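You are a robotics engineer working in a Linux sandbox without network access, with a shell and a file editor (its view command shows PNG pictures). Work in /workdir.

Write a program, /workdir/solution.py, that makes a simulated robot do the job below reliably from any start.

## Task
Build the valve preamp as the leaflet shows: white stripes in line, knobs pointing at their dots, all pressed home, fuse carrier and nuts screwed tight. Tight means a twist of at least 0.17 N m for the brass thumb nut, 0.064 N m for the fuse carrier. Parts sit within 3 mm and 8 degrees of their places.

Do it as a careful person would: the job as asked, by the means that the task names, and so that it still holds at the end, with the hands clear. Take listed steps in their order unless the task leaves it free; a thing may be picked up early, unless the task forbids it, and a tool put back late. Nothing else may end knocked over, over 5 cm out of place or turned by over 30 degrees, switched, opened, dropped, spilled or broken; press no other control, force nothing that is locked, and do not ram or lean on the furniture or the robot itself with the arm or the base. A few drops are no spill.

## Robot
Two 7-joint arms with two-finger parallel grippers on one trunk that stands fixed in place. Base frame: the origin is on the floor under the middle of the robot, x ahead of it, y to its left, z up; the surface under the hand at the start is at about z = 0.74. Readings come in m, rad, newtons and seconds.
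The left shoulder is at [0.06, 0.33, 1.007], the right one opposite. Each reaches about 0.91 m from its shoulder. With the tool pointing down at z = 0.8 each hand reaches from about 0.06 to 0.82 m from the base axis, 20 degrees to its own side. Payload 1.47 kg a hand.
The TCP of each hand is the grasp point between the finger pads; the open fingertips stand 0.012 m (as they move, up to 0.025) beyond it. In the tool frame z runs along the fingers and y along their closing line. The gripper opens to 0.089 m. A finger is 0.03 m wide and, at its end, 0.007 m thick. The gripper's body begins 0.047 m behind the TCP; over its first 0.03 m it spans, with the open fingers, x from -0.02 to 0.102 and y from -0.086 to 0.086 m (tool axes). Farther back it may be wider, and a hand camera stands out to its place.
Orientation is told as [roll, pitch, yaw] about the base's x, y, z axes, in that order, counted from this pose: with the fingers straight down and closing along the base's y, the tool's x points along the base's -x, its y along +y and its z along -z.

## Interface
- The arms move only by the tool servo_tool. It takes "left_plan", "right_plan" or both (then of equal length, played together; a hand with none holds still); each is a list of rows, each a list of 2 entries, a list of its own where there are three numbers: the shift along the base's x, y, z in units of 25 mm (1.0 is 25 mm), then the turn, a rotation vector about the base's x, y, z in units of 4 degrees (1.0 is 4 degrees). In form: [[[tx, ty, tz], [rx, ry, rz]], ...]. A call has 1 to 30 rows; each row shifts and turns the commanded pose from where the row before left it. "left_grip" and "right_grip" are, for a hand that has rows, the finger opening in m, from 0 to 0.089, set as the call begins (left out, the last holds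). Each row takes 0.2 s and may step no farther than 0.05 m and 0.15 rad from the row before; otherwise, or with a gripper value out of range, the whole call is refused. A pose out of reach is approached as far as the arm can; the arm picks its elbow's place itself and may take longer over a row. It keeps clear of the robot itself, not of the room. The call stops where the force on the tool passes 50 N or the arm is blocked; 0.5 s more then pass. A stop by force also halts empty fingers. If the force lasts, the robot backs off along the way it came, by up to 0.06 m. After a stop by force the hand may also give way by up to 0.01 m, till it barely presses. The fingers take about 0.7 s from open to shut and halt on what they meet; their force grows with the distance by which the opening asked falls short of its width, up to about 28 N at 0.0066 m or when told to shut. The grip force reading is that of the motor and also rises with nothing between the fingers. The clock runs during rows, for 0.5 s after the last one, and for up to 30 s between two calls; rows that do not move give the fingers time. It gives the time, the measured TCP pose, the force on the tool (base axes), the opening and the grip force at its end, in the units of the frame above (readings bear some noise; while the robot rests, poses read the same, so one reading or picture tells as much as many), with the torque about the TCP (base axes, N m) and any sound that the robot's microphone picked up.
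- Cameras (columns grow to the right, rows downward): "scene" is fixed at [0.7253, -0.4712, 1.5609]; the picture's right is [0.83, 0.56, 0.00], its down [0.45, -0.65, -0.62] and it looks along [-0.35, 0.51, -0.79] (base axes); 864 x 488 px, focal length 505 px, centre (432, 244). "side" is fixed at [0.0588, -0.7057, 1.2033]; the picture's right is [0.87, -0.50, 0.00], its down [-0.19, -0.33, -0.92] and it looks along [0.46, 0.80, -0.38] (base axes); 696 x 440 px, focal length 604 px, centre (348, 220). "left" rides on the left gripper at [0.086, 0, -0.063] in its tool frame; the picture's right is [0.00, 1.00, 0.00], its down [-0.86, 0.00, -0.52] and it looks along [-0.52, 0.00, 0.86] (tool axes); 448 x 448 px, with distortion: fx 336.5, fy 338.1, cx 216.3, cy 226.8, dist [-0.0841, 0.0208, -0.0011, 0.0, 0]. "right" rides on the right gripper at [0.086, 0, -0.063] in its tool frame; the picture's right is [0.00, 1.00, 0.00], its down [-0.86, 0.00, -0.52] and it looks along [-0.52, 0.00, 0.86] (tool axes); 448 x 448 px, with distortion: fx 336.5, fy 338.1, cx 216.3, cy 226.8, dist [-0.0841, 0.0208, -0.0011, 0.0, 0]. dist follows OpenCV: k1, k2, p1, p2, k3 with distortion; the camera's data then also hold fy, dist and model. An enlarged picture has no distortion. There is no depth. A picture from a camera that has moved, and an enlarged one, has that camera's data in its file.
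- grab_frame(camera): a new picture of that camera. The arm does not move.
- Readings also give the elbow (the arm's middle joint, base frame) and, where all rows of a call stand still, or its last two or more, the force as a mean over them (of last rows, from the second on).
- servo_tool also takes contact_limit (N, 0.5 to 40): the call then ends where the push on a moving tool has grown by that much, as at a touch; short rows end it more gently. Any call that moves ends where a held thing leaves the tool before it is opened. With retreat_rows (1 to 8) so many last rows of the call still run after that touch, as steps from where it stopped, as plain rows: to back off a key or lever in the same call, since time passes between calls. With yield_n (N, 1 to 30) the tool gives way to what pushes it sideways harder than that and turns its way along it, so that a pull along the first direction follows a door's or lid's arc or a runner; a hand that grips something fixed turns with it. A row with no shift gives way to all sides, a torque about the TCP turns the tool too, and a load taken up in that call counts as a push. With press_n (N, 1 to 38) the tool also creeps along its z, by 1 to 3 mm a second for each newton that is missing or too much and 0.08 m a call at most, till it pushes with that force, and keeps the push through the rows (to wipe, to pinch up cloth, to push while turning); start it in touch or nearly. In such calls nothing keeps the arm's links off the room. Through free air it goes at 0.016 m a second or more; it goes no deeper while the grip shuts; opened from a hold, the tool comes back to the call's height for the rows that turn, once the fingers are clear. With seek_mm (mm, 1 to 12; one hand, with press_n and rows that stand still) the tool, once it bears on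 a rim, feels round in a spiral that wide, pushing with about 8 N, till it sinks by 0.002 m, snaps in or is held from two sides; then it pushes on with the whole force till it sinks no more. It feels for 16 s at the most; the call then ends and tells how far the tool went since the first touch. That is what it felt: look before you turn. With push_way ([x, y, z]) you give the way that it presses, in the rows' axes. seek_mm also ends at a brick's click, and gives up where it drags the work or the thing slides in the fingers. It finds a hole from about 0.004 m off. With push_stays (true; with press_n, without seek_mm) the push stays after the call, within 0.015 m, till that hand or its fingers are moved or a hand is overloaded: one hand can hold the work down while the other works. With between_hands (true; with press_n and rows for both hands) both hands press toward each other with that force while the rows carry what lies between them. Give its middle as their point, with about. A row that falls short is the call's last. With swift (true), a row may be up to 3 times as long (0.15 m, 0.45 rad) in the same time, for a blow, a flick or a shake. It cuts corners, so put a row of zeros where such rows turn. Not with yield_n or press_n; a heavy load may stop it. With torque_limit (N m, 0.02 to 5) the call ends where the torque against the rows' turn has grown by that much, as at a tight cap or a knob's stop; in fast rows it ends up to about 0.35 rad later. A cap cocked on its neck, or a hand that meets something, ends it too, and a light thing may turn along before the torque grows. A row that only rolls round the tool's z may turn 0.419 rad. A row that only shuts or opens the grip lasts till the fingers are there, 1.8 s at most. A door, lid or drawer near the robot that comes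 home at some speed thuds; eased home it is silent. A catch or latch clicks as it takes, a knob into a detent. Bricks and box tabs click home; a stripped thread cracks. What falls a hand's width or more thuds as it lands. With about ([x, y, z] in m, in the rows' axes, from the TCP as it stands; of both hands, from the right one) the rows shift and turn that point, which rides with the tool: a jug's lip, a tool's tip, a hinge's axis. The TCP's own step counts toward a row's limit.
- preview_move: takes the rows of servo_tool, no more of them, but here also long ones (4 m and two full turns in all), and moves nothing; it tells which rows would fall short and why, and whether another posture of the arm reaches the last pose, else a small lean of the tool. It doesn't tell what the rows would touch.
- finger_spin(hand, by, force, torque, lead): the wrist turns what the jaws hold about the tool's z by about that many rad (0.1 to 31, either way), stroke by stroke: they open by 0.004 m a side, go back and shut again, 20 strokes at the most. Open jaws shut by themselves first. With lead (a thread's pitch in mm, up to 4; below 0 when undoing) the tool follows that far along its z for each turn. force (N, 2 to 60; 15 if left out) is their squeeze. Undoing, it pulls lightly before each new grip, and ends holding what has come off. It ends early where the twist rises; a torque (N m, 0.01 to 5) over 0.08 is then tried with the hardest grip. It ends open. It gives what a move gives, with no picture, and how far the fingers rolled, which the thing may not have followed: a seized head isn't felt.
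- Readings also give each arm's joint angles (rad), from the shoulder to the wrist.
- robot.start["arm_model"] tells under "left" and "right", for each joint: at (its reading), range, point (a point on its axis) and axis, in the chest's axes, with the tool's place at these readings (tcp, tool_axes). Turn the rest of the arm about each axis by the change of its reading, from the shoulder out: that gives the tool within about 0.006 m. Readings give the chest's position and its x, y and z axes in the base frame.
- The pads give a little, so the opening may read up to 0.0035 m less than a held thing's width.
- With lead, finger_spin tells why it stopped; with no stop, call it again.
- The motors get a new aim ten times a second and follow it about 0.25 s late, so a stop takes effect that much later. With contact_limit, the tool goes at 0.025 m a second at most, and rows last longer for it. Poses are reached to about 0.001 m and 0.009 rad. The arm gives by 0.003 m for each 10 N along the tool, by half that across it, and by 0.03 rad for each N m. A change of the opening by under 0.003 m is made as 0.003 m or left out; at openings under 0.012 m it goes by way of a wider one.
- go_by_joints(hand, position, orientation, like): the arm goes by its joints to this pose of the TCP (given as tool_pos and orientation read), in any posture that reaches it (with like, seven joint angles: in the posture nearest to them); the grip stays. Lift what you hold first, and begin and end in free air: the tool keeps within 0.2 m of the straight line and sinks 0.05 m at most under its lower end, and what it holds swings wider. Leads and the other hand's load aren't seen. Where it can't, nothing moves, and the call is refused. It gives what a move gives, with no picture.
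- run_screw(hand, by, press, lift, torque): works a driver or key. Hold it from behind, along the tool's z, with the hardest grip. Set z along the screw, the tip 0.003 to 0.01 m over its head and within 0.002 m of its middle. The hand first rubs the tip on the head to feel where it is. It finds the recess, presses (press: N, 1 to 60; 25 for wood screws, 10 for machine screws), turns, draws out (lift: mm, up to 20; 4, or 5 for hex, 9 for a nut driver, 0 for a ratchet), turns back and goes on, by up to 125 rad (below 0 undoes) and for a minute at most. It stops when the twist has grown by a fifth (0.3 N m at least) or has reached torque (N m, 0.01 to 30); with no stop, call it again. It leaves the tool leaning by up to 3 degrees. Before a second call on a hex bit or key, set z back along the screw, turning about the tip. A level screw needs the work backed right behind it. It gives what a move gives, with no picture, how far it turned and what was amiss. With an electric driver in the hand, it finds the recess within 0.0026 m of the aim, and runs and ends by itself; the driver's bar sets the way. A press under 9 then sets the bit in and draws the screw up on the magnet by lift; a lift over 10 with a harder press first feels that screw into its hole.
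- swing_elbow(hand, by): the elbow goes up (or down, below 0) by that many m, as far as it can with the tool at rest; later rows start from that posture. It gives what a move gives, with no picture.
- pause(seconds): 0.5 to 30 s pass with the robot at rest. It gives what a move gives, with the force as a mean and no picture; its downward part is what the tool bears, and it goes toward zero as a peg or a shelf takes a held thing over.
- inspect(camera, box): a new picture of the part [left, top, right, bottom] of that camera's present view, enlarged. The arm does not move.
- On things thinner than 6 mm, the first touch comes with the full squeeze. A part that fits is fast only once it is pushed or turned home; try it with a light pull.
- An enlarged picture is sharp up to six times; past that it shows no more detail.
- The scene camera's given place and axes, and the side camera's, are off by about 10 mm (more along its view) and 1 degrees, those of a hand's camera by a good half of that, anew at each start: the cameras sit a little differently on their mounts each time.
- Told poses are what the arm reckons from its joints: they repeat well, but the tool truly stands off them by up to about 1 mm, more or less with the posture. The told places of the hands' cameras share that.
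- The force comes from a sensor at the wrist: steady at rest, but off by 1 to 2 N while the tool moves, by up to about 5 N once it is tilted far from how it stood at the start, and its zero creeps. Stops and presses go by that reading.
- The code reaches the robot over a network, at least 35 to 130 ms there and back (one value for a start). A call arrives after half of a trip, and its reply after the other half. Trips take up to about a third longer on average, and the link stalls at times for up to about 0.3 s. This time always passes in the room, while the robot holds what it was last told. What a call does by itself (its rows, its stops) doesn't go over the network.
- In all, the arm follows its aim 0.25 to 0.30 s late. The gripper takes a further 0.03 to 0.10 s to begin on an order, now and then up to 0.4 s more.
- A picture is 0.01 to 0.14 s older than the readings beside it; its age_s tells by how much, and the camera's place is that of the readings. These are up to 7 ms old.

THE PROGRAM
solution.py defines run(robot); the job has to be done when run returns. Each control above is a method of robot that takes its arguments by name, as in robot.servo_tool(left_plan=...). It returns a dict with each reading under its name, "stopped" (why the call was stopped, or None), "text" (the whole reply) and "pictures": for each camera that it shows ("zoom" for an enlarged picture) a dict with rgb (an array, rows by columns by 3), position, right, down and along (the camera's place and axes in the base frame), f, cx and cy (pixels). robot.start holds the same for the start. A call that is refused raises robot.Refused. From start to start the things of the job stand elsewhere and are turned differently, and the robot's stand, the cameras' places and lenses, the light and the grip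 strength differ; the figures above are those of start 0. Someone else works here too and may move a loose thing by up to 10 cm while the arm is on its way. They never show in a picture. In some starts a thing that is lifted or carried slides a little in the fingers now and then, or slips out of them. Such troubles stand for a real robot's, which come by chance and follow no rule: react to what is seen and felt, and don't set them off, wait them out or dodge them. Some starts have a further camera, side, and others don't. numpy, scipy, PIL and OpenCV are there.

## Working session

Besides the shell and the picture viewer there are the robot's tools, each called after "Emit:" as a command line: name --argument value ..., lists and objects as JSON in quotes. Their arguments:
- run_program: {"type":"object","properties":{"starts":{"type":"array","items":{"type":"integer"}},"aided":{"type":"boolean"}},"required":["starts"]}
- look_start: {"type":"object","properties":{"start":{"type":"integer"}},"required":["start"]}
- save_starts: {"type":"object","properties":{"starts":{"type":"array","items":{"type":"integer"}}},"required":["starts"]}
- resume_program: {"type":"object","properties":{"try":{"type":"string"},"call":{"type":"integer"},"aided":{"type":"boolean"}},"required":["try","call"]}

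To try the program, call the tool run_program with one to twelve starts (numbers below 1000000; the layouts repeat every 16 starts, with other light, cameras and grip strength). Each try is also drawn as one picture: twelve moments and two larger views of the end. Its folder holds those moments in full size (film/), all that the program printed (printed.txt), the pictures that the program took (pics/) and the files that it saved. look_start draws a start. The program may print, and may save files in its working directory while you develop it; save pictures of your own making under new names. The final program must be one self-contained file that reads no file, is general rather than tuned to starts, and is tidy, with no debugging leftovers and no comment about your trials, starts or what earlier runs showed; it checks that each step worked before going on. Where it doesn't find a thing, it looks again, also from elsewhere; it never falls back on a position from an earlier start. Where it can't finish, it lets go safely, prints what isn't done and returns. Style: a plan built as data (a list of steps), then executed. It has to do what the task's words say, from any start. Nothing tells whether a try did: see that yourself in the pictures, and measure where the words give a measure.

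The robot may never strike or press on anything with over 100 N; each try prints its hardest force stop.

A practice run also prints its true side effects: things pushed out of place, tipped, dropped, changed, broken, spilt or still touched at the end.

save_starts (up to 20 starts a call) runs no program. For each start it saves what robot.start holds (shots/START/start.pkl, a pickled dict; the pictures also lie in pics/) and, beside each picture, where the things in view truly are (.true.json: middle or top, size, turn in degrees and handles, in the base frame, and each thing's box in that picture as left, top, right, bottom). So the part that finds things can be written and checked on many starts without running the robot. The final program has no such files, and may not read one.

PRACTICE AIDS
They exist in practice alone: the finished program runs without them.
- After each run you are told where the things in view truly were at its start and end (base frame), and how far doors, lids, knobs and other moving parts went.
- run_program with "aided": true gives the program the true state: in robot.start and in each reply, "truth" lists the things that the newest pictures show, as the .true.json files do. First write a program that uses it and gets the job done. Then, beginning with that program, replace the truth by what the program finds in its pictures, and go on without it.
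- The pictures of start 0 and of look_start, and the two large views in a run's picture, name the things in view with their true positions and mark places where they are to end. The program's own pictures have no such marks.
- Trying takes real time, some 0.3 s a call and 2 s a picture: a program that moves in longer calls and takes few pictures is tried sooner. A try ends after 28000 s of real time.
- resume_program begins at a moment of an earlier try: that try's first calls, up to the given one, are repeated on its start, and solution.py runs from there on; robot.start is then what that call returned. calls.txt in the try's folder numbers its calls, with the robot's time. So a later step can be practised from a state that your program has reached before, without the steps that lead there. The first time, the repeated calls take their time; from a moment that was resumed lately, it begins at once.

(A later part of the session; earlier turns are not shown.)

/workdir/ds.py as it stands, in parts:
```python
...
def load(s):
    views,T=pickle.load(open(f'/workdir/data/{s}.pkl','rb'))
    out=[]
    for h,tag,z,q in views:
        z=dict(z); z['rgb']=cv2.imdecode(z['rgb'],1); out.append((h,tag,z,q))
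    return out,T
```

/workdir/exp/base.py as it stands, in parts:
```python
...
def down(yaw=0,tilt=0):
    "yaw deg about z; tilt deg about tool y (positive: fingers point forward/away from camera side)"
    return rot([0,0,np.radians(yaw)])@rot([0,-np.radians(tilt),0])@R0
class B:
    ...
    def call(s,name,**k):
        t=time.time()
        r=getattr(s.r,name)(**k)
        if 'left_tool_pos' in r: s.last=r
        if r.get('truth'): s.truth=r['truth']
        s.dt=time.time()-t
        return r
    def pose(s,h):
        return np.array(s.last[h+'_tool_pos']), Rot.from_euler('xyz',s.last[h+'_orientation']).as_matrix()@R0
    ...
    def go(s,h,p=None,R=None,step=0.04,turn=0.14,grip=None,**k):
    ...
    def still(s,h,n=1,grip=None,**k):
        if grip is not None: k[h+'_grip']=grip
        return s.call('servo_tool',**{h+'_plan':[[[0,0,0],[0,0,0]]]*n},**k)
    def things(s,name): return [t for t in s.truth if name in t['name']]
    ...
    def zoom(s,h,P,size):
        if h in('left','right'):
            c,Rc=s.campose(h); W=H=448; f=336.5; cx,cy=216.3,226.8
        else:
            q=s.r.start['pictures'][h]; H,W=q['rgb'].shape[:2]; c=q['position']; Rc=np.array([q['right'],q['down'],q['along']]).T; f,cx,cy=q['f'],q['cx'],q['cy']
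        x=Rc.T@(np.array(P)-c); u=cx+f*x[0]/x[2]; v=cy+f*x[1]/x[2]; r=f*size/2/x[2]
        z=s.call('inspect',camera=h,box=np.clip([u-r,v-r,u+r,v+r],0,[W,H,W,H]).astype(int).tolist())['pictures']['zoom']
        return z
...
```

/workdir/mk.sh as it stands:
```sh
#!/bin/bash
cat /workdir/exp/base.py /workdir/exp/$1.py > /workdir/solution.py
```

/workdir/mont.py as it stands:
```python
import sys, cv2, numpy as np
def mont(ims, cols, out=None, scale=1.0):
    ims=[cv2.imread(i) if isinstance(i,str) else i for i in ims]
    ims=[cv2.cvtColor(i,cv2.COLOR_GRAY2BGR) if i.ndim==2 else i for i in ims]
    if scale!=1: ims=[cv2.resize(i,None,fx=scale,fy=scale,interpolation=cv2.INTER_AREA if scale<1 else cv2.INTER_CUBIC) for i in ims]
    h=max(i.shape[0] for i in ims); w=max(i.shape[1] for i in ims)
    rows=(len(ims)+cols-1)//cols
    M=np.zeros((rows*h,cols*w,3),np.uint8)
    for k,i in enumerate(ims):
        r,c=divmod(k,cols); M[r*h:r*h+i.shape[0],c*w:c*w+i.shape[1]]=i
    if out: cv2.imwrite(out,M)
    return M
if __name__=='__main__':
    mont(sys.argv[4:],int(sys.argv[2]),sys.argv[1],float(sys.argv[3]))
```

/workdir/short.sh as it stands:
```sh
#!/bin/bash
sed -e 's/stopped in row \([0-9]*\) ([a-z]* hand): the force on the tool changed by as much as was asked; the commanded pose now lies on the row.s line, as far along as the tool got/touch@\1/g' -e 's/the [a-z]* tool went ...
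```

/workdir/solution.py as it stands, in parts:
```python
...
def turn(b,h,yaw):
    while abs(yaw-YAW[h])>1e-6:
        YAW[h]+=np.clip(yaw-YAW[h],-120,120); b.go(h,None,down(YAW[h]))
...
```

```bash
cd /workdir && ./short.sh runs/014_start6/printed.txt | sed -e 's/the commanded pose is now the measured one//' | head -64 | cut -c1-230;  ./short.sh runs/014_start6/printed.txt | grep -A200 "spin 0.5" | grep TRUTH | cut -c58-; python3 mont.py v/a.png 7 0.55 $(ls runs/014_start6/pics/*zoom.png | head -14)
```

```text
grasp z [0.3892, -0.1516, 0.8044] F [-0.1, 0.3, 0.0] M [-0.05, -0.01, 0.0] w 0.0189 28.4 []
touch z [0.4478, 0.1481, 0.8586] F [-0.5, -0.7, 0.3] M [0.09, -0.02, 0.0] w 0.0189 27.9 []
seek z [0.4473, 0.1479, 0.8572] F [0.1, 0.8, 0.1] M [0.0, -0.01, -0.02] w 0.0189 27.2 ['went: [-0.0003, -0.0003, 0.0]', 'stopped in row 3 (right hand): it sank and bears again, or is held from two sides; ']
turn -15 yaw -173.3 z [0.4472, 0.1482, 0.8572] F [-1.2, -1.4, 3.3] M [-0.03, 0.02, 0.01] w 0.0189 27.5 []
turn -15 yaw 171.4 z [0.4471, 0.1484, 0.8571] F [0.5, 1.2, 2.8] M [-0.07, 0.01, 0.02] w 0.0189 27.8 []
turn -15 yaw 156.8 z [0.4469, 0.1484, 0.857] F [0.2, 0.9, 4.2] M [-0.16, 0.08, 0.01] w 0.0189 28.3 []
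turn -15 yaw 141.4 z [0.447, 0.1486, 0.857] F [-1.2, 1.5, 4.5] M [-0.13, 0.03, 0.0] w 0.0189 28.2 []
turn -15 yaw 126.4 z [0.4472, 0.1488, 0.8569] F [0.4, 1.7, 4.3] M [-0.1, 0.1, 0.01] w 0.0189 27.3 []
turn -15 yaw 111.5 z [0.4479, 0.1489, 0.8569] F [0.1, 0.7, 4.3] M [-0.07, 0.1, 0.02] w 0.0189 27.7 []
TRUTH [([0.448, 0.148, 0.827], -63.0, 0, [0.808, 0.846])]
regrip z [0.4471, 0.1478, 0.8543] F [-0.1, 1.6, 0.0] M [0.0, -0.03, 0.0] w 0.0189 27.8 []
turn -15 yaw -173.3 z [0.4468, 0.1479, 0.8539] F [-2.1, -1.0, 4.7] M [-0.11, 0.02, 0.01] w 0.0189 28.2 []
turn -15 yaw 172.0 z [0.4469, 0.1483, 0.8538] F [-3.1, -1.0, 4.8] M [-0.11, -0.01, 0.01] w 0.0189 28.3 []
turn -15 yaw 157.0 z [0.4469, 0.1485, 0.8538] F [-1.9, 1.7, 3.8] M [-0.09, 0.02, 0.0] w 0.0189 27.6 []
turn -15 yaw 141.9 z [0.4471, 0.1488, 0.8537] F [-1.6, 1.8, 4.1] M [-0.15, 0.08, 0.01] w 0.0189 27.5 []
turn -15 yaw 127.0 z [0.4473, 0.149, 0.8536] F [-1.3, 1.7, 4.3] M [-0.13, 0.12, 0.01] w 0.0189 27.9 []
turn -15 yaw 111.8 z [0.4475, 0.1491, 0.8533] F [0.7, 3.7, 3.0] M [-0.05, 0.13, -0.02] w 0.0189 28.3 []
TRUTH [([0.448, 0.148, 0.826], -153.0, 0, [0.807, 0.845])]
regrip z [0.4472, 0.1477, 0.8512] F [0.0, -0.4, -0.3] M [-0.03, -0.06, 0.0] w 0.0189 28.3 []
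turn -15 yaw -172.7 z [0.4471, 0.1479, 0.8511] F [-1.7, -2.5, 4.1] M [-0.1, 0.0, 0.0] w 0.0189 27.5 []
turn -15 yaw 172.3 z [0.4471, 0.1482, 0.8511] F [-0.2, 0.2, 3.7] M [-0.09, 0.0, -0.01] w 0.0189 28.0 []
turn -15 yaw 157.2 z [0.4471, 0.1484, 0.851] F [-0.8, 0.5, 3.9] M [-0.12, 0.0, -0.02] w 0.0189 27.6 []
turn -15 yaw 142.1 z [0.4473, 0.1487, 0.8509] F [0.2, 0.1, 3.9] M [-0.1, -0.04, -0.01] w 0.0189 27.9 []
turn -15 yaw 127.5 z [0.4475, 0.1489, 0.8509] F [-0.1, 0.0, 3.8] M [-0.04, -0.04, 0.01] w 0.0189 27.7 []
turn -15 yaw 112.3 z [0.4478, 0.1489, 0.8508] F [1.3, 2.2, 3.0] M [-0.02, -0.09, 0.0] w 0.0189 27.9 []
TRUTH [([0.448, 0.148, 0.826], 118.0, 0, [0.807, 0.845])]
regrip z [0.4474, 0.1481, 0.8478] F [-0.4, 2.3, -0.2] M [-0.06, -0.07, 0.01] w 0.0189 27.8 []
turn -15 yaw -171.4 z [0.4473, 0.148, 0.8478] F [-0.5, 1.6, 0.0] M [-0.06, -0.02, -0.03] w 0.0189 27.9 ['stopped in row 5 (right hand): the torque grew by the amount asked; ']
TRUTH [([0.448, 0.148, 0.826], 105.0, 0, [0.807, 0.845])]
open z [0.4473, 0.148, 0.8478] F [-0.4, 0.0, 0.0] M [-0.02, -0.05, 0.0] w 0.0296 0.0 []
TRUTH [([0.448, 0.148, 0.826], 105.0, 0, [0.807, 0.845])]
grasp z [0.5074, -0.2849, 0.7811] F [-0.7, -0.1, 1.4] M [0.02, 0.11, 0.01] w 0.0399 27.9 []
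above z [0.3827, 0.0511, 0.9399] F [0.0, 0.2, -1.9] M [-0.05, 0.02, -0.01] w 0.0399 28.2 []
touch z [0.3824, 0.0519, 0.9198] F [-0.4, 0.1, -1.7] M [-0.04, -0.05, 0.0] w 0.0399 27.9 []
seek z [0.3828, 0.0547, 0.9164] F [-7.8, -14.6, 10.7] M [-0.02, 0.04, -0.13] w 0.0399 27.9 ['went: [-0.0004, 0.0021, -0.0009]']
open z [0.3827, 0.0546, 0.9164] F [-0.2, -0.1, -0.2] M [-0.01, -0.01, -0.01] w 0.0601 0.0 []
TRUTH [([0.383, 0.054, 0.902], -94.0, 0, [0.898, 0.906])]
grasp z [0.3812, 0.3721, 0.7811] F [0.1, 0.8, 0.1] M [-0.04, -0.02, 0.01] w 0.0248 27.5 []
touch z [0.3746, -0.068, 0.9412] F [-0.6, 1.3, 0.5] M [-0.02, 0.0, 0.0] w 0.0248 28.2 ["touch@11"]
seek z [0.3722, -0.0677, 0.9409] F [-3.6, 1.8, 1.5] M [0.04, -0.14, 0.01] w 0.0248 27.6 ['went: [-0.0022, 0.0002, -0.0003]', 'stopped in row 3 (left hand): it sank and bears again, or is held from two sides; ']
spin 0.2 z [0.3718, -0.0683, 0.9377] F [-0.1, -0.3, 0.2] M [0.06, -0.01, 0.0] w 0.0372 0.0 ['fingers rolled: 20.769', 'strokes: 7']
TRUTH [([0.372, -0.069, 0.917], 139.0, 0, [0.909, 0.925]), ([0.423, 0.393, 0.76], 75.0, 0, [0.752, 0.768])]
spin 0.2 z [0.3724, -0.0686, 0.9351] F [-0.4, -0.3, 0.1] M [0.04, -0.07, 0.01] w 0.0372 0.0 ['fingers rolled: 15.882', 'strokes: 6']
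TRUTH [([0.372, -0.069, 0.914], -50.0, 0, [0.906, 0.922]), ([0.423, 0.393, 0.76], 75.0, 0, [0.752, 0.768])]
spin 0.3 z [0.3723, -0.0686, 0.9351] F [-0.4, -0.5, 0.3] M [0.07, -0.06, 0.0] w 0.0367 0.1 ['fingers rolled: 1.466', 'strokes: 3', 'stopped: the twist at the wrist rose to the torque asked for']
TRUTH [([0.372, -0.069, 0.914], -131.0, 0, [0.906, 0.922]), ([0.423, 0.393, 0.76], 75.0, 0, [0.752, 0.768])]
spin 0.5 z [0.3721, -0.0685, 0.9348] F [-0.2, -0.4, 0.3] M [0.07, -0.02, 0.02] w 0.0376 0.0 ['fingers rolled: 6.388', 'strokes: 9', 'stopped: it turns too hard, or the strokes slip, at about 0.29 N m']
TRUTH [([0.372, -0.069, 0.914], -134.0, 0, [0.906, 0.922]), ([0.423, 0.393, 0.76], 75.0, 0, [0.752, 0.768])]
open z [0.3721, -0.0685, 0.9348] F [-0.2, -0.6, 0.2] M [0.1, -0.02, 0.02] w 0.0407 0.0 []
TRUTH [([0.372, -0.069, 0.914], -134.0, 0, [0.906, 0.922]), ([0.423, 0.393, 0.76], 75.0, 0, [0.752, 0.768])]
grasp z [0.4235, 0.3936, 0.7805] F [-0.2, -0.4, 0.4] M [0.05, -0.07, 0.02] w 0.0248 27.8 []
touch z [0.3913, 0.1717, 0.945] F [-0.4, -0.3, 0.4] M [0.06, -0.07, 0.01] w 0.0248 28.3 ["touch@8"]
seek z [0.3921, 0.1748, 0.9397] F [-0.3, -0.3, 0.4] M [0.07, -0.09, 0.0] w 0.0248 28.1 ['went: [0.0007, 0.0032, -0.0053]', 'stopped in row 3 (left hand): it sank and bears again, or is held from two sides; ']
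turn -60 yaw -149.8 z [0.3923, 0.1746, 0.9397] F [-1.0, -0.1, 3.4] M [0.11, -0.07, 0.02] w 0.0248 28.0 []
turn -60 yaw 150.2 z [0.3922, 0.1744, 0.9397] F [-1.0, -0.9, 3.1] M [0.09, -0.03, 0.04] w 0.0248 28.0 []
turn -60 yaw 90.3 z [0.3921, 0.1743, 0.9396] F [0.1, -0.7, 1.2] M [0.08, -0.06, -0.01] w 0.0248 27.6 []
turn -60 yaw 30.5 z [0.392, 0.1744, 0.9394] F [-0.8, -0.7, 2.8] M [0.1, -0.02, 0.03] w 0.0248 28.2 []
TRUTH [([0.372, -0.069, 0.914], -134.0, 0, [0.906, 0.922]), ([0.392, 0.174, 0.919], 76.0, 0, [0.911, 0.927])]
turn 240 yaw -89.4 z [0.3922, 0.1745, 0.9378] F [-0.4, -0.7, 0.2] M [0.1, -0.05, 0.01] w 0.0353 0.1 []
regrip z [0.3922, 0.1745, 0.9378] F [-0.3, -0.8, 0.4] M [0.12, -0.07, 0.03] w 0.0244 27.7 []
turn -60 yaw -149.5 z [0.3923, 0.1743, 0.9377] F [-3.1, 0.8, 5.0] M [0.08, -0.03, 0.04] w 0.0244 28.0 []
turn -60 yaw 150.1 z [0.3922, 0.1742, 0.9377] F [-1.2, 0.0, 3.0] M [0.04, -0.02, 0.03] w 0.0244 28.2 []
turn -60 yaw 90.2 z [0.3922, 0.1742, 0.9376] F [-2.9, 0.2, 5.3] M [0.11, -0.06, 0.04] w 0.0244 27.6 []
turn -60 yaw 30.3 z [0.3922, 0.1743, 0.9374] F [-2.6, 0.7, 5.1] M [0.09, 0.0, 0.04] w 0.0244 27.5 []
), ([0.423, 0.393, 0.76], 75.0, 0, [0.752, 0.768])]
), ([0.423, 0.393, 0.76], 75.0, 0, [0.752, 0.768])]
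), ([0.392, 0.174, 0.919], 76.0, 0, [0.911, 0.927])]
), ([0.392, 0.174, 0.919], -165.0, 0, [0.911, 0.927])]
), ([0.392, 0.174, 0.918], -45.0, 0, [0.91, 0.926])]
), ([0.392, 0.174, 0.917], 75.0, 0, [0.909, 0.925])]
), ([0.392, 0.174, 0.917], -165.0, 0, [0.909, 0.925])]
), ([0.392, 0.174, 0.916], -44.0, 0, [0.908, 0.924])]
), ([0.392, 0.174, 0.915], 76.0, 0, [0.907, 0.923])]
), ([0.392, 0.174, 0.915], -165.0, 0, [0.907, 0.923])]
), ([0.392, 0.174, 0.914], -44.0, 0, [0.906, 0.922])]
), ([0.392, 0.174, 0.914], -58.0, 0, [0.906, 0.922])]
), ([0.392, 0.174, 0.914], -58.0, 0, [0.906, 0.922])]
```

```bash
cd /workdir
awk '{print $1,$4}' runs/014_start6/calls.txt | sed -n 45,75p | tr '\n' ';'; cat > exp/e7.py <<'E'
def tw(b,h,deg,n=1,**k):
    r=b.call('servo_tool',**{h+'_plan':[[[0,0,0],[0,0,deg/4/n]]]*n+[[[0,0,0],[0,0,0]]]*5},**k)
    print('yaw %.1f'%np.degrees(b.last[h+'_orientation'][2]),r[h+'_wrist_torque'],r[h+'_contact_force'],r[h+'_grip_width'],[l for l in r['text'].split('\n') if 'heard' in l or 'mean' in l])
def run(robot):
    b=B(robot); b.verbose=False; h='right'
    for d in [0]+[-1]*16+[-3]*8: tw(b,h,d)
    print(b.last['text'])
E
./mk.sh e7
```

```text
45 grab_frame;46 inspect;47 servo_tool;48 servo_tool;49 servo_tool;50 servo_tool;51 servo_tool;52 servo_tool;53 servo_tool;54 servo_tool;55 servo_tool;56 grab_frame;57 grab_frame;58 inspect;59 servo_tool;60 servo_tool;61 servo_tool;62 servo_tool;63 grab_frame;64 grab_frame;65 inspect;66 servo_tool;67 servo_tool;68 inspect;69 grab_frame;70 grab_frame;71 servo_tool;72 servo_tool;73 servo_tool;74 servo_tool;75 servo_tool;
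```

Emit:
resume_program --try "014_start6" --call 61

```text
start 6: the program ran to its end; ended at 141 s after 25 calls; force stops 0; side effects: preamp base is still touched; preamp fuse is still touched; picture: runs/015_start6/film.png
truly, at the start (base frame, m): preamp chassis middle [0.441, 0.048, 0.834], turned 86.0 degrees; black valve guard middle [0.508, -0.285, 0.766], turned 4.0 degrees; small valve middle [0.432, 0.291, 0.791], turned -86.0 degrees; small valve middle [0.571, 0.3, 0.791], turned -86.0 degrees; large valve middle [0.501, 0.296, 0.799], turned -86.0 degrees; red input transformer middle [0.338, 0.242, 0.769], turned -92.0 degrees; blue capacitor middle [0.459, -0.148, 0.793], turned -86.0 degrees; screening can middle [0.302, 0.415, 0.771], turned 129.0 degrees; brass thumb nut middle [0.381, 0.373, 0.76], turned 8.0 degrees; blue capacitor middle [0.529, -0.143, 0.793], turned -86.0 degrees; screening can middle [0.482, 0.45, 0.771], turned 58.0 degrees; brass thumb nut middle [0.423, 0.393, 0.76], turned 75.0 degrees; fuse carrier middle [0.389, -0.152, 0.774], turned -86.0 degrees; red pointer knob middle [0.505, -0.214, 0.761], turned -4.0 degrees; blue pointer knob middle [0.582, -0.217, 0.761], turned -41.0 degrees; yellow pointer knob middle [0.427, -0.216, 0.761], turned -69.0 degrees
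truly, at the end (base frame, m): preamp chassis middle [0.441, 0.048, 0.834], turned 86.0 degrees; black valve guard middle [0.508, -0.285, 0.766], turned 4.0 degrees; small valve middle [0.432, 0.291, 0.791], turned -86.0 degrees; small valve middle [0.571, 0.3, 0.791], turned -86.0 degrees; large valve middle [0.501, 0.296, 0.799], turned -86.0 degrees; red input transformer middle [0.337, 0.239, 0.769], turned -96.0 degrees; blue capacitor middle [0.459, -0.148, 0.793], turned -86.0 degrees; screening can middle [0.298, 0.412, 0.77], turned -145.0 degrees; brass thumb nut middle [0.381, 0.373, 0.76], turned 8.0 degrees; blue capacitor middle [0.529, -0.143, 0.793], turned -86.0 degrees; screening can middle [0.479, 0.452, 0.77], turned 145.0 degrees; brass thumb nut middle [0.423, 0.393, 0.76], turned 75.0 degrees; fuse carrier middle [0.448, 0.148, 0.826], turned 88.0 degrees; red pointer knob middle [0.505, -0.214, 0.761], turned -4.0 degrees; blue pointer knob middle [0.582, -0.217, 0.761], turned -41.0 degrees; yellow pointer knob middle [0.428, -0.216, 0.761], turned -69.0 degrees
 ['left_mean force: [-0.26, 0.02, -0.11]', 'right_mean force: [0.88, 2.19, -0.28]']
yaw -171.8 [0.02, -0.1, 0.11] [1.1, 2.6, -0.3] 0.0189 ['left_mean force: [-0.27, 0.02, -0.11]', 'right_mean force: [1.25, 2.78, -0.29]']
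yaw -172.6 [-0.02, -0.05, 0.15] [0.0, 0.6, -0.2] 0.0189 ['left_mean force: [-0.26, 0.01, -0.1]', 'right_mean force: [-0.15, 0.28, -0.23]']
yaw -173.7 [0.01, -0.07, 0.14] [1.6, 2.6, -0.6] 0.0189 ['left_mean force: [-0.29, -0.01, -0.1]', 'right_mean force: [1.56, 2.51, -0.37]']
yaw -176.9 [-0.09, -0.03, 0.12] [-0.2, 0.3, -0.3] 0.0189 ['left_mean force: [-0.26, 0.02, -0.07]', 'right_mean force: [-0.06, 0.18, -0.16]']
yaw -179.8 [-0.1, -0.03, 0.1] [-0.7, 0.1, -0.2] 0.0189 ['left_mean force: [-0.27, 0.0, -0.07]', 'right_mean force: [-0.67, 0.4, -0.07]']
yaw 177.3 [-0.12, -0.06, 0.12] [0.7, 3.3, -0.2] 0.0185 ['left_mean force: [-0.25, -0.02, -0.06]', 'right_mean force: [0.76, 2.87, -0.33]']
yaw 174.2 [-0.03, -0.01, 0.04] [-0.2, -0.2, 0.6] 0.0185 ['left_mean force: [-0.26, 0.01, -0.09]', 'right_mean force: [-0.07, 0.43, -0.02]']
yaw 171.3 [0.16, -0.09, 0.09] [1.2, 2.8, -0.2] 0.0185 ['left_mean force: [-0.25, 0.04, -0.1]', 'right_mean force: [1.23, 2.63, -0.1]']
yaw 168.0 [-0.13, -0.01, 0.03] [-2.9, 1.3, 0.5] 0.0185 ['left_mean force: [-0.23, 0.01, -0.12]', 'right_mean force: [-2.02, 1.65, 0.0]']
yaw 165.0 [-0.07, 0.03, 0.06] [-2.4, 1.6, -0.1] 0.0185 ['left_mean force: [-0.22, 0.02, -0.14]', 'right_mean force: [-2.35, 1.55, 0.03]']
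yaw 162.0 [-0.05, -0.03, 0.03] [-1.0, 3.5, 0.0] 0.0185 ['left_mean force: [-0.22, -0.01, -0.17]', 'right_mean force: [-0.72, 3.8, -0.16]']
time_s: 141.3
left_tool_pos: [0.3305, 0.4989, 1.1001]
left_orientation: [0.0, -0.002, 0.0]
left_contact_force: [-0.1, 0.1, -0.1]
left_mean force: [-0.22, -0.01, -0.17]
left_wrist_torque: [-0.01, -0.03, 0.0]
left_grip_width: 0.0888
left_finger_force: 0.1
left_joint angles: [0.805, -0.965, -0.754, 2.096, -0.618, 1.806, -2.993]
left_elbow: [-0.0657, 0.5128, 1.2051]
right_tool_pos: [0.4471, 0.1482, 0.8478]
right_orientation: [-0.002, 0.0, 2.827]
right_contact_force: [-1.0, 3.5, 0.0]
right_mean force: [-0.72, 3.8, -0.16]
right_wrist_torque: [-0.05, -0.03, 0.03]
right_grip_width: 0.0185
right_finger_force: 28.1
right_joint angles: [0.752, 0.613, 0.176, 1.546, -0.12, 0.991, 1.276]
right_elbow: [0.2079, -0.179, 1.2168]
right joints allow a turn about the tool's z of: [1.92, -4.712]
chest position: [0.0001, 0.0001, 1.007]
chest axes: [[1.0, 0.0, 0.0], [0.0, 1.0, -0.0001], [0.0, 0.0001, 1.0]]
```

```bash
cd /workdir && head -25 runs/015_start6/printed.txt | cut -c1-60; grep -c heard runs/015_start6/printed.txt
```

```text
yaw -158.0 [-0.02, -0.08, 0.0] [-0.6, 2.4, -0.1] 0.0189 ['le
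yaw -159.0 [-0.04, -0.04, 0.01] [-0.6, 0.4, 0.0] 0.0189 ['le
yaw -160.0 [-0.03, -0.08, 0.0] [-0.7, 0.2, -0.2] 0.0189 ['le
yaw -161.0 [-0.02, -0.01, 0.01] [-0.1, 0.0, 0.0] 0.0189 ['le
yaw -162.0 [-0.02, -0.06, 0.0] [-0.5, 0.0, -0.3] 0.0189 ['le
yaw -163.2 [-0.03, -0.06, 0.01] [-0.5, 0.0, -0.1] 0.0189 ['l
yaw -164.2 [-0.02, -0.04, 0.01] [1.5, 2.4, -0.1] 0.0189 ['le
yaw -164.8 [-0.02, -0.03, 0.02] [-0.1, 0.1, -0.3] 0.0189 ['l
yaw -165.8 [-0.01, -0.02, 0.01] [-0.3, 0.0, -0.6] 0.0189 ['l
yaw -166.8 [-0.02, -0.03, 0.01] [1.4, 2.5, -0.1] 0.0189 ['le
yaw -167.9 [-0.03, -0.02, 0.02] [-0.4, 0.3, -0.3] 0.0189 ['l
yaw -168.8 [0.01, -0.05, 0.06] [1.2, 2.6, -0.6] 0.0189 ['lef
yaw -169.7 [-0.02, -0.05, 0.06] [1.3, 2.8, -0.5] 0.0189 ['le
yaw -171.0 [-0.01, -0.07, 0.1] [0.8, 2.3, -0.4] 0.0189 ['lef
yaw -171.8 [0.02, -0.1, 0.11] [1.1, 2.6, -0.3] 0.0189 ['left
yaw -172.6 [-0.02, -0.05, 0.15] [0.0, 0.6, -0.2] 0.0189 ['le
yaw -173.7 [0.01, -0.07, 0.14] [1.6, 2.6, -0.6] 0.0189 ['lef
yaw -176.9 [-0.09, -0.03, 0.12] [-0.2, 0.3, -0.3] 0.0189 ['l
yaw -179.8 [-0.1, -0.03, 0.1] [-0.7, 0.1, -0.2] 0.0189 ['lef
yaw 177.3 [-0.12, -0.06, 0.12] [0.7, 3.3, -0.2] 0.0185 ['lef
yaw 174.2 [-0.03, -0.01, 0.04] [-0.2, -0.2, 0.6] 0.0185 ['le
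yaw 171.3 [0.16, -0.09, 0.09] [1.2, 2.8, -0.2] 0.0185 ['left
yaw 168.0 [-0.13, -0.01, 0.03] [-2.9, 1.3, 0.5] 0.0185 ['lef
yaw 165.0 [-0.07, 0.03, 0.06] [-2.4, 1.6, -0.1] 0.0185 ['lef
yaw 162.0 [-0.05, -0.03, 0.03] [-1.0, 3.5, 0.0] 0.0185 ['lef
0
```

```bash
cd /workdir && cat > exp/e7.py <<'E'
def tw(b,h,deg,n=1,**k):
    r=b.call('servo_tool',**{h+'_plan':[[[0,0,0],[0,0,deg/4/n]]]*n},**k); b.call('grab_frame',camera=h)
    print('yaw %.1f'%np.degrees(b.last[h+'_orientation'][2]),r[h+'_wrist_torque'][2],r[h+'_contact_force'],r[h+'_grip_width'],[l for l in r['text'].split('\n') if 'heard' in l],[t['yaw'] for t in b.things('fuse')])
def run(robot):
    b=B(robot); b.verbose=False; h='right'
    b.still(h,3,grip=0.028); b.go(h,b.pose(h)[0]+[0,0,0.009]); b.still(h,3,grip=0)
    for d in [-7]+[-1]*12+[-3]*16: tw(b,h,d)
E
./mk.sh e7
```

```text
(no output)
```

Emit:
resume_program --try "014_start6" --call 61 --aided true

```text
start 6: the program ran to its end; ended at 126 s after 61 calls; force stops 0; side effects: preamp fuse is still touched; picture: runs/016_start6/film.png
truly, at the start (base frame, m): preamp chassis middle [0.441, 0.048, 0.834], turned 86.0 degrees; black valve guard middle [0.508, -0.285, 0.766], turned 4.0 degrees; small valve middle [0.432, 0.291, 0.791], turned -86.0 degrees; small valve middle [0.571, 0.3, 0.791], turned -86.0 degrees; large valve middle [0.501, 0.296, 0.799], turned -86.0 degrees; red input transformer middle [0.338, 0.242, 0.769], turned -92.0 degrees; blue capacitor middle [0.459, -0.148, 0.793], turned -86.0 degrees; screening can middle [0.302, 0.415, 0.771], turned 129.0 degrees; brass thumb nut middle [0.381, 0.373, 0.76], turned 8.0 degrees; blue capacitor middle [0.529, -0.143, 0.793], turned -86.0 degrees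; screening can middle [0.482, 0.45, 0.771], turned 58.0 degrees; brass thumb nut middle [0.423, 0.393, 0.76], turned 75.0 degrees; fuse carrier middle [0.389, -0.152, 0.774], turned -86.0 degrees; red pointer knob middle [0.505, -0.214, 0.761], turned -4.0 degrees; blue pointer knob middle [0.582, -0.217, 0.761], turned -41.0 degrees; yellow pointer knob middle [0.427, -0.216, 0.761], turned -69.0 degrees
truly, at the end (base frame, m): preamp chassis middle [0.441, 0.048, 0.834], turned 86.0 degrees; black valve guard middle [0.508, -0.285, 0.766], turned 4.0 degrees; small valve middle [0.432, 0.291, 0.791], turned -86.0 degrees; small valve middle [0.571, 0.3, 0.791], turned -86.0 degrees; large valve middle [0.501, 0.296, 0.799], turned -86.0 degrees; red input transformer middle [0.337, 0.24, 0.769], turned -96.0 degrees; blue capacitor middle [0.459, -0.148, 0.793], turned -86.0 degrees; screening can middle [0.298, 0.412, 0.77], turned -145.0 degrees; brass thumb nut middle [0.381, 0.373, 0.76], turned 8.0 degrees; blue capacitor middle [0.529, -0.143, 0.793], turned -86.0 degrees; screening can middle [0.479, 0.452, 0.77], turned 145.0 degrees; brass thumb nut middle [0.423, 0.393, 0.76], turned 75.0 degrees; fuse carrier middle [0.448, 0.148, 0.826], turned 51.0 degrees; red pointer knob middle [0.505, -0.214, 0.761], turned -4.0 degrees; blue pointer knob middle [0.582, -0.217, 0.761], turned -41.0 degrees; yellow pointer knob middle [0.427, -0.216, 0.761], turned -69.0 degrees
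yaw -164.8 0.01 [-0.6, 0.8, 0.0] 0.0189 [] [111.0]
yaw -166.0 0.01 [-0.2, 0.3, -0.4] 0.0189 [] [110.0]
yaw -167.0 0.0 [-0.3, 0.2, -0.2] 0.0189 [] [109.0]
yaw -168.0 0.0 [-0.2, 0.1, -0.5] 0.0189 [] [108.0]
yaw -168.9 0.02 [-0.5, 0.1, -0.4] 0.0189 [] [107.0]
yaw -169.9 0.0 [-0.6, 0.1, -0.2] 0.0189 [] [106.0]
yaw -170.9 0.01 [-0.4, 0.2, -0.4] 0.0189 [] [105.0]
yaw -172.1 0.01 [-0.3, 0.2, -0.3] 0.0189 [] [104.0]
yaw -173.1 0.01 [-0.3, 0.1, -0.3] 0.0189 [] [103.0]
yaw -174.1 0.01 [-0.1, -0.3, -0.3] 0.0189 [] [102.0]
yaw -175.1 0.01 [-0.1, 0.0, -0.4] 0.0189 [] [101.0]
yaw -176.0 0.01 [-0.1, -0.2, -0.4] 0.0189 [] [100.0]
yaw -177.0 0.01 [0.0, 0.0, -0.3] 0.0189 [] [99.0]
yaw -180.0 0.01 [-0.2, 0.2, -0.4] 0.0189 [] [96.0]
yaw 177.1 0.01 [-0.5, 0.4, -0.3] 0.0189 [] [93.0]
yaw 174.2 0.01 [1.7, 2.4, -0.5] 0.0189 [] [90.0]
yaw 170.8 0.02 [0.8, 2.0, -0.4] 0.0189 [] [87.0]
yaw 167.9 0.0 [1.3, 2.6, -0.7] 0.0189 [] [84.0]
yaw 164.9 0.02 [1.4, 3.0, -0.4] 0.0189 [] [81.0]
yaw 162.0 0.02 [1.7, 2.9, -0.3] 0.0189 [] [78.0]
yaw 159.1 0.02 [1.5, 2.9, -0.7] 0.0189 [] [75.0]
yaw 156.0 0.01 [1.1, 2.3, -0.4] 0.0189 [] [72.0]
yaw 153.0 0.02 [1.4, 2.8, -0.4] 0.0189 [] [69.0]
yaw 149.9 0.02 [1.4, 2.8, -0.3] 0.0189 [] [66.0]
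yaw 147.1 0.02 [1.7, 3.0, -0.3] 0.0189 [] [63.0]
yaw 143.9 0.02 [1.8, 2.5, -0.4] 0.0189 [] [60.0]
yaw 141.0 0.02 [1.0, 2.3, -0.3] 0.0189 [] [57.0]
yaw 138.0 0.01 [1.3, 2.8, -0.1] 0.0189 [] [54.0]
yaw 135.1 0.02 [1.7, 2.7, -0.7] 0.0189 [] [51.0]
```

```bash
cd /workdir && cat > exp/e7.py <<'E'
def tw(b,h,deg,n=1,**k):
    r=b.call('servo_tool',**{h+'_plan':[[[0,0,0],[0,0,deg/4/n]]]*n},**k); b.call('grab_frame',camera=h)
    print('yaw %.1f'%np.degrees(b.last[h+'_orientation'][2]),r[h+'_wrist_torque'][2],r[h+'_contact_force'],r[h+'_grip_width'],[l for l in r['text'].split('\n') if 'heard' in l],[(t['yaw'],t['foot_top_z'][0]) for t in b.things('fuse')],bool(r['stopped']))
    return r
def run(robot):
    b=B(robot); b.verbose=False; h='right'
    b.still(h,3,grip=0.028); P=b.pose(h)[0]+[0,0,0.009]
    for k in range(20):
        b.still(h,3,grip=0.028); b.go(h,P,down(-158)); b.still(h,3,grip=0)
        r=tw(b,h,-90,30,torque_limit=0.05)
        if r['stopped']: break
    for d in [-2]*20: tw(b,h,d)
    b.still(h,3,grip=0.028); b.zoom(h,P-[0,0,.03],.04)
E
./mk.sh e7
```

```text
(no output)
```

Emit:
resume_program --try "014_start6" --call 61 --aided true

```text
start 6: the program ran to its end; ended at 245 s after 88 calls; force stops 0; side effects: none; picture: runs/017_start6/film.png
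truly, at the start (base frame, m): preamp chassis middle [0.441, 0.048, 0.834], turned 86.0 degrees; black valve guard middle [0.508, -0.285, 0.766], turned 4.0 degrees; small valve middle [0.432, 0.291, 0.791], turned -86.0 degrees; small valve middle [0.571, 0.3, 0.791], turned -86.0 degrees; large valve middle [0.501, 0.296, 0.799], turned -86.0 degrees; red input transformer middle [0.338, 0.242, 0.769], turned -92.0 degrees; blue capacitor middle [0.459, -0.148, 0.793], turned -86.0 degrees; screening can middle [0.302, 0.415, 0.771], turned 129.0 degrees; brass thumb nut middle [0.381, 0.373, 0.76], turned 8.0 degrees; blue capacitor middle [0.529, -0.143, 0.793], turned -86.0 degrees; screening can middle [0.482, 0.45, 0.771], turned 58.0 degrees; brass thumb nut middle [0.423, 0.393, 0.76], turned 75.0 degrees; fuse carrier middle [0.389, -0.152, 0.774], turned -86.0 degrees; red pointer knob middle [0.505, -0.214, 0.761], turned -4.0 degrees; blue pointer knob middle [0.582, -0.217, 0.761], turned -41.0 degrees; yellow pointer knob middle [0.427, -0.216, 0.761], turned -69.0 degrees
truly, at the end (base frame, m): preamp chassis middle [0.44, 0.047, 0.834], turned 86.0 degrees; black valve guard middle [0.508, -0.286, 0.766], turned 4.0 degrees; small valve middle [0.431, 0.29, 0.791], turned -86.0 degrees; small valve middle [0.571, 0.299, 0.791], turned -86.0 degrees; large valve middle [0.501, 0.295, 0.799], turned -86.0 degrees; red input transformer middle [0.337, 0.238, 0.769], turned -96.0 degrees; blue capacitor middle [0.459, -0.149, 0.793], turned -86.0 degrees; screening can middle [0.298, 0.411, 0.77], turned -145.0 degrees; brass thumb nut middle [0.381, 0.372, 0.76], turned 8.0 degrees; blue capacitor middle [0.529, -0.144, 0.793], turned -86.0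 degrees; screening can middle [0.479, 0.451, 0.77], turned 145.0 degrees; brass thumb nut middle [0.423, 0.392, 0.76], turned 75.0 degrees; fuse carrier middle [0.447, 0.146, 0.824], turned 26.0 degrees; red pointer knob middle [0.505, -0.215, 0.761], turned -4.0 degrees; blue pointer knob middle [0.582, -0.218, 0.761], turned -41.0 degrees; yellow pointer knob middle [0.428, -0.217, 0.761], turned -69.0 degrees
yaw 111.9 0.02 [0.2, 5.9, 0.0] 0.0189 [] [(29.0, 0.807)] False
yaw 112.5 0.03 [2.6, 7.7, -0.1] 0.0189 [] [(-58.0, 0.806)] False
yaw 112.0 0.0 [4.8, 11.0, 0.0] 0.0185 [] [(-144.0, 0.806)] False
yaw 112.0 0.02 [2.0, 11.5, -0.2] 0.0185 [] [(128.0, 0.806)] False
yaw 112.6 0.03 [1.6, 14.1, -0.4] 0.0185 [] [(99.0, 0.805)] False
yaw 112.0 0.01 [1.1, 13.8, -0.3] 0.0185 [] [(101.0, 0.805)] False
yaw 111.4 0.0 [-0.2, 11.6, -0.6] 0.0185 [] [(98.0, 0.805)] False
yaw 111.7 0.0 [-1.1, 8.7, -0.1] 0.0185 [] [(70.0, 0.805)] False
yaw 171.3 -0.03 [-0.7, 0.2, -0.4] 0.0189 [] [(44.0, 0.805)] True
yaw 169.5 0.07 [-0.4, 0.0, -0.1] 0.0189 [] [(42.0, 0.805)] False
yaw 167.6 0.07 [-0.6, 0.2, -0.4] 0.0189 [] [(40.0, 0.805)] False
yaw 165.7 0.08 [-0.2, 0.0, -0.2] 0.0189 [] [(38.0, 0.805)] False
yaw 163.5 0.09 [0.2, -0.4, 0.0] 0.0189 [] [(36.0, 0.805)] False
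yaw 161.8 0.1 [-0.1, -0.5, -0.3] 0.0189 [] [(34.0, 0.805)] False
yaw 159.6 0.1 [-0.1, 0.2, -0.2] 0.0189 [] [(32.0, 0.805)] False
yaw 157.6 0.11 [-0.1, 0.1, -0.2] 0.0189 [] [(30.0, 0.805)] False
yaw 155.7 0.11 [-0.3, 0.0, 0.1] 0.0189 [] [(28.0, 0.805)] False
yaw 153.7 0.11 [0.1, -0.3, -0.1] 0.0189 [] [(26.0, 0.805)] False
yaw 152.1 0.28 [-0.1, -0.2, -0.2] 0.0189 [] [(26.0, 0.805)] False
yaw 149.7 0.27 [-0.4, -0.1, -0.2] 0.0189 [] [(26.0, 0.805)] False
yaw 147.9 0.26 [-0.1, 0.1, -0.2] 0.0189 [] [(26.0, 0.805)] False
yaw 145.9 0.24 [-0.2, -0.1, -0.3] 0.0189 [] [(26.0, 0.805)] False
yaw 143.9 0.2 [0.3, 0.0, -0.3] 0.0189 [] [(26.0, 0.805)] False
yaw 141.7 0.15 [0.6, -0.1, -0.2] 0.0189 [] [(26.0, 0.805)] False
yaw 139.9 0.18 [-1.5, -2.8, 0.9] 0.0189 [] [(26.0, 0.805)] False
yaw 137.7 0.17 [-0.9, -3.3, 0.7] 0.0189 [] [(26.0, 0.805)] False
yaw 135.5 0.12 [-1.1, -2.5, 0.6] 0.0189 [] [(26.0, 0.805)] False
yaw 133.6 0.17 [-1.1, -3.1, 0.7] 0.0185 [] [(26.0, 0.805)] False
yaw 131.9 0.22 [-1.4, -3.2, 0.9] 0.0185 [] [(26.0, 0.805)] False
```

```bash
cd /workdir
python3 - <<'E'
import pickle,numpy as np,json
s=pickle.load(open('shots/0/start.pkl','rb'))
print([k for k in s])
for h in('left','right'):
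    m=s['arm_model'][h]; print(h,m)
for k in s:
    if 'chest' in k: print(k,s[k])
print({n:set(json.load(open(f'shots/{i}/pics/000_scene.true.json'))['things'][0]['foot_top_z'][0] for i in range(32)) for n in [0]})
for i in range(0,32,3):
    s=pickle.load(open(f'shots/{i}/start.pkl','rb')); print(i,s['chest position'],s['left_tool_pos'],s['left_orientation'],s['right_tool_pos'],s['right_orientation'],s['left_joint angles'][6],s['right_joint angles'][6],list(s['pictures']))
E
```

```text
['stopped', 'text', 'time_s', 'left_tool_pos', 'left_orientation', 'left_contact_force', 'left_wrist_torque', 'left_grip_width', 'left_finger_force', 'left_joint angles', 'left_elbow', 'right_tool_pos', 'right_orientation', 'right_contact_force', 'right_wrist_torque', 'right_grip_width', 'right_finger_force', 'right_joint angles', 'right_elbow', 'chest position', 'chest axes', 'pictures', 'arm_model']
left {'at': [1.93644, -0.83706, -1.42873, 1.69035, -0.82659, 1.59296, -2.59112], 'range': [[-3.05433, 3.05433], [-2.02458, 2.05949], [-3.05433, 3.05433], [-0.05236, 3.15905], [-3.05433, 3.05433], [-1.65806, 3.10669], [-3.05433, 3.05433]], 'point': [[0.06, 0.33, 0.0], [0.06, 0.33, 0.0], [0.1378, 0.5332, 0.1962], [0.1846, 0.51, 0.2017], [0.5052, 0.3804, 0.2626], [0.5052, 0.3804, 0.2626], [0.5702, 0.3406, 0.1658]], 'axis': [[0.0, 0.0, -1.0], [0.9339, -0.3576, 0.0], [-0.2656, -0.6935, -0.6697], [0.3693, 0.5685, -0.7352], [-0.8525, 0.5221, -0.0245], [0.5223, 0.8528, 0.0003], [-0.0021, 0.0009, 1.0]], 'slides': [False, False, False, False, False, False, False], 'tcp': [0.5706, 0.3405, 0.016], 'tool_axes': [[-1.0, -0.0009, -0.0021], [-0.0009, 1.0, -0.0009], [0.0021, -0.0009, -1.0]]}
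right {'at': [1.11649, -0.54123, -0.43406, 2.06071, -0.21869, 1.57987, -2.40541], 'range': [[-3.05433, 3.05433], [-2.02458, 2.05949], [-3.05433, 3.05433], [-0.05236, 3.15905], [-3.05433, 3.05433], [-1.65806, 3.10669], [-3.05433, 3.05433]], 'point': [[0.06, -0.33, 0.0], [0.06, -0.33, 0.0], [-0.0063, -0.4657, 0.2511], [0.0315, -0.4387, 0.2757], [0.2961, -0.2216, 0.3545], [0.2961, -0.2216, 0.3545], [0.3524, -0.1706, 0.2575]], 'axis': [[0.0, 0.0, 1.0], [-0.8986, 0.4389, 0.0], [-0.2261, -0.463, 0.857], [-0.657, 0.7221, 0.2167], [0.741, 0.6715, 0.0092], [-0.6715, 0.741, -0.0002], [0.0002, -0.0001, -1.0]], 'slides': [False, False, False, False, False, False, False], 'tcp': [0.3524, -0.1706, 0.1077], 'tool_axes': [[-1.0, 0.0, -0.0002], [0.0, 1.0, -0.0001], [0.0002, -0.0001, -1.0]]}
chest position [0.0002, -0.0001, 1.007]
chest axes [[1.0, 0.0, 0.0], [0.0, 1.0, 0.0], [0.0, 0.0, 1.0]]
{0: {0.752}}
0 [0.0002, -0.0001, 1.007] [0.5706, 0.3406, 1.023] [-0.002, -0.002, 0.002] [0.3524, -0.1705, 1.1148] [0.0, 0.0, 0.0] -2.592 -2.405 ['scene', 'right', 'left', 'side']
3 [0.0, 0.0002, 1.007] [0.426, 0.1804, 1.0636] [0.0, 0.0, 0.0] [0.418, -0.1981, 1.0677] [0.0, -0.002, 0.0] -2.686 -2.428 ['scene', 'right', 'left', 'side']
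6 [0.0001, -0.0, 1.007] [0.4359, 0.1567, 1.0416] [0.0, -0.002, 0.0] [0.4253, -0.1827, 1.0769] [0.0, 0.0, 0.0] -2.662 -2.435 ['scene', 'right', 'left', 'side']
9 [0.0001, 0.0, 1.0071] [0.4582, 0.0643, 1.0359] [0.0, 0.0, 0.0] [0.3783, -0.2654, 1.0755] [-0.002, 0.0, 0.002] -2.553 -2.426 ['scene', 'right', 'left', 'side']
12 [-0.0, -0.0001, 1.0069] [0.3902, 0.0337, 1.0853] [0.0, 0.0, 0.0] [0.4121, -0.339, 1.03] [0.002, 0.0, 0.0] -2.424 2.676 ['scene', 'right', 'left', 'side']
15 [-0.0001, 0.0, 1.0069] [0.3862, 0.0646, 1.0742] [0.0, 0.0, 0.002] [0.3723, -0.2746, 1.1033] [0.002, 0.0, 0.002] -2.473 -2.429 ['scene', 'right', 'left', 'side']
18 [-0.0, 0.0001, 1.0071] [0.4112, 0.2123, 1.0291] [0.0, 0.0, 0.002] [0.4191, -0.1958, 1.058] [-0.002, 0.0, 0.002] -2.716 -2.423 ['scene', 'right', 'left', 'side']
21 [-0.0001, -0.0001, 1.0071] [0.463, 0.0082, 1.1203] [0.0, -0.002, 0.002] [0.4011, -0.4125, 1.0979] [-0.002, -0.003, 0.004] -2.438 2.587 ['scene', 'right', 'left', 'side']
24 [-0.0002, 0.0, 1.0071] [0.4599, 0.0557, 0.9913] [0.002, -0.002, 0.0] [0.3889, -0.2502, 1.12] [-0.002, 0.002, 0.0] -2.534 -2.414 ['scene', 'right', 'left', 'side']
27 [-0.0001, 0.0001, 1.0071] [0.5284, 0.0725, 1.1192] [0.0, 0.002, 0.0] [0.3677, -0.2806, 1.1002] [0.004, -0.002, 0.0] -2.667 -2.423 ['scene', 'right', 'left', 'side']
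30 [0.0001, -0.0001, 1.007] [0.4411, 0.1388, 1.0206] [0.0, 0.0, 0.0] [0.4193, -0.1982, 1.0192] [0.0, -0.002, 0.0] -2.585 -2.421 ['scene', 'right', 'left', 'side']
```

```bash
mkdir -p /workdir/src && cd /workdir && cat > src/a_geometry.py <<'E'
"""Builds the valve preamp shown on the leaflet with a two-armed robot.

The hand cameras are calibrated on the chassis, then used to find every part. Each step of
PLAN brings one part to its place, by way of other resting places where the part has to be
stood up or passed to the other arm, and is checked by touch, sound and sight.
"""
import re
from dataclasses import dataclass, field

import cv2
import numpy as np
from scipy import ndimage

# ---------------------------------------------------------------- geometry

MM = 0.001
DEG = np.pi / 180
UP = np.array([0.0, 0.0, 1.0])
FINGERS_DOWN = np.diag([-1.0, 1.0, -1.0])


def unit(v):
    return v / (np.linalg.norm(v, axis=-1, keepdims=True) + 1e-12)


def wrap(angle):
    return (angle + np.pi) % (2 * np.pi) - np.pi


def rotation(vector):
    """Rotation matrices of rotation vectors, of any leading shape."""
    v = np.asarray(vector, float)
    angle = np.linalg.norm(v, axis=-1)[..., None, None] + 1e-12
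    k = np.zeros(v.shape + (3,))
    k[..., 2, 1], k[..., 0, 2], k[..., 1, 0] = v[..., 0], v[..., 1], v[..., 2]
    k = (k - np.swapaxes(k, -1, -2)) / angle
    return np.eye(3) + np.sin(angle) * k + (1 - np.cos(angle)) * (k @ k)


def rotation_vector(R):
    """The inverse of rotation, for turns short of half a turn."""
    v = np.stack([R[..., 2, 1] - R[..., 1, 2], R[..., 0, 2] - R[..., 2, 0], R[..., 1, 0] - R[..., 0, 1]], -1)
    angle = np.arctan2(np.linalg.norm(v, axis=-1), np.trace(R, axis1=-2, axis2=-1) - 1)
    return unit(v) * angle[..., None]


def about_z(angle):
    return rotation(np.asarray(angle, float)[..., None] * UP)


def swing(a, b):
    """The shortest rotation that takes the unit vector a to b."""
    normal = np.cross(a, b) + [1e-9, 0, 0]
    angle = np.arctan2(np.linalg.norm(normal, axis=-1), np.sum(a * b, -1))
    return rotation(unit(normal) * angle[..., None])


def frame(R=np.eye(3), p=(0, 0, 0)):
    p = np.asarray(p, float)
    T = np.zeros(np.broadcast_shapes(R.shape[:-2], p.shape[:-1]) + (4, 4))
    T[..., :3, :3], T[..., :3, 3], T[..., 3, 3] = R, p, 1
    return T


def level(x, y, z, yaw):
    return frame(about_z(yaw), (x, y, z))


def inverse(T):
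    R = np.swapaxes(T[..., :3, :3], -1, -2)
    return frame(R, -(R @ T[..., :3, 3:])[..., 0])


def moved(T, shift):
    return frame(T[..., :3, :3], T[..., :3, 3] + shift)


def apply(T, points):
    """Points (n, 3) through one frame or a stack of frames."""
    return np.asarray(points) @ np.swapaxes(T[..., :3, :3], -1, -2) + T[..., None, :3, 3]


def point(T, *local):
    return T[..., :3, :3] @ np.array(local, float) + T[..., :3, 3]


def heading(T):
    return np.arctan2(T[..., 1, 0], T[..., 0, 0])


def distance(a, b):
    return np.linalg.norm(np.subtract(a, b), axis=-1)


def tool_pose(position, yaw, lean=(0, 0, 0)):
    """Fingers down, turned by yaw, then tilted by the level rotation vector lean."""
    return frame(rotation(lean) @ about_z(yaw) @ FINGERS_DOWN, position)


def yaw_and_lean(T):
    tilt = swing(-UP, T[..., :3, 2])
    return heading(np.swapaxes(tilt, -1, -2) @ T[..., :3, :3] @ FINGERS_DOWN), rotation_vector(tilt)


def tilt_of(T):
    """The angle of a tool's fingers from straight down."""
    return np.arccos(np.clip(-T[..., 2, 2], -1, 1))
E
cat > exp/e9.py <<'E'
import pickle
def pose(r,h):
    a=r[h+'_orientation']; return frame(about_z(a[2])@rotation([0,a[1],0])@rotation([a[0],0,0])@FINGERS_DOWN,r[h+'_tool_pos'])
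def run(robot):
    rng=np.random.default_rng(int(robot.start['left_tool_pos'][0]*1e4)); r=robot.start; out=[]
    def go(h,p,yaw,lean):
        nonlocal r
        T=pose(r,h); y0,l0=yaw_and_lean(T); y0=Y[h]+wrap(y0-Y[h]); p0=T[:3,3]
        n=int(max(distance(p,p0)/.04,(abs(yaw-y0)+distance(lean,l0))/.13))+1; t=np.linspace(0,1,n+1)[:,None]
        P=tool_pose(p0+(p-p0)*t,y0+(yaw-y0)*t[:,0],l0+(lean-l0)*t)
        rows=[[list((b[:3,3]-a[:3,3])/.025),list(rotation_vector(b[:3,:3]@a[:3,:3].T)/4/DEG)] for a,b in zip(P,P[1:])]
        for i in range(0,n,30):
            q0=r[h+'_joint angles']; t0=r['time_s']
            pv=robot.preview_move(**{h+'_plan':rows[i:i+30]})
            if any('short' in k for k in pv): print('preview',pv['text'][:400]); Y[h]=Y[h]+(yaw-Y[h])*i/n; return
            r=robot.servo_tool(**{h+'_plan':rows[i:i+30]})
            out.append((h,P[i:i+31],q0,r[h+'_joint angles'],pose(r,h),r['stopped'],r['time_s']-t0,r[h+'_elbow'],r[h+'_contact_force']))
        Y[h]=yaw
    Y={'left':0,'right':0}
    for h,s in(('left',1),('right',-1)): go(h,np.array([.33,s*.5,1.1]),0,np.zeros(3))
    for h,s in(('left',1),('right',-1)):
        for k in range(24):
            a=rng.uniform(0,7); lean=np.array([np.cos(a),np.sin(a),0])*(0 if k<6 else rng.choice([0,30,45,50]))*DEG
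            go(h,np.array([rng.uniform(.3,.5),s*rng.uniform(-.1,.45),rng.uniform(.99,1.03)]),s*rng.uniform(10,280)*DEG,lean)
        go(h,np.array([.33,s*.5,1.1]),s*1,np.zeros(3))
    pickle.dump((robot.start['arm_model'],out),open('ik.pkl','wb'))
E
cat src/a_geometry.py exp/e9.py > solution.py
```

```text
(no output)
```

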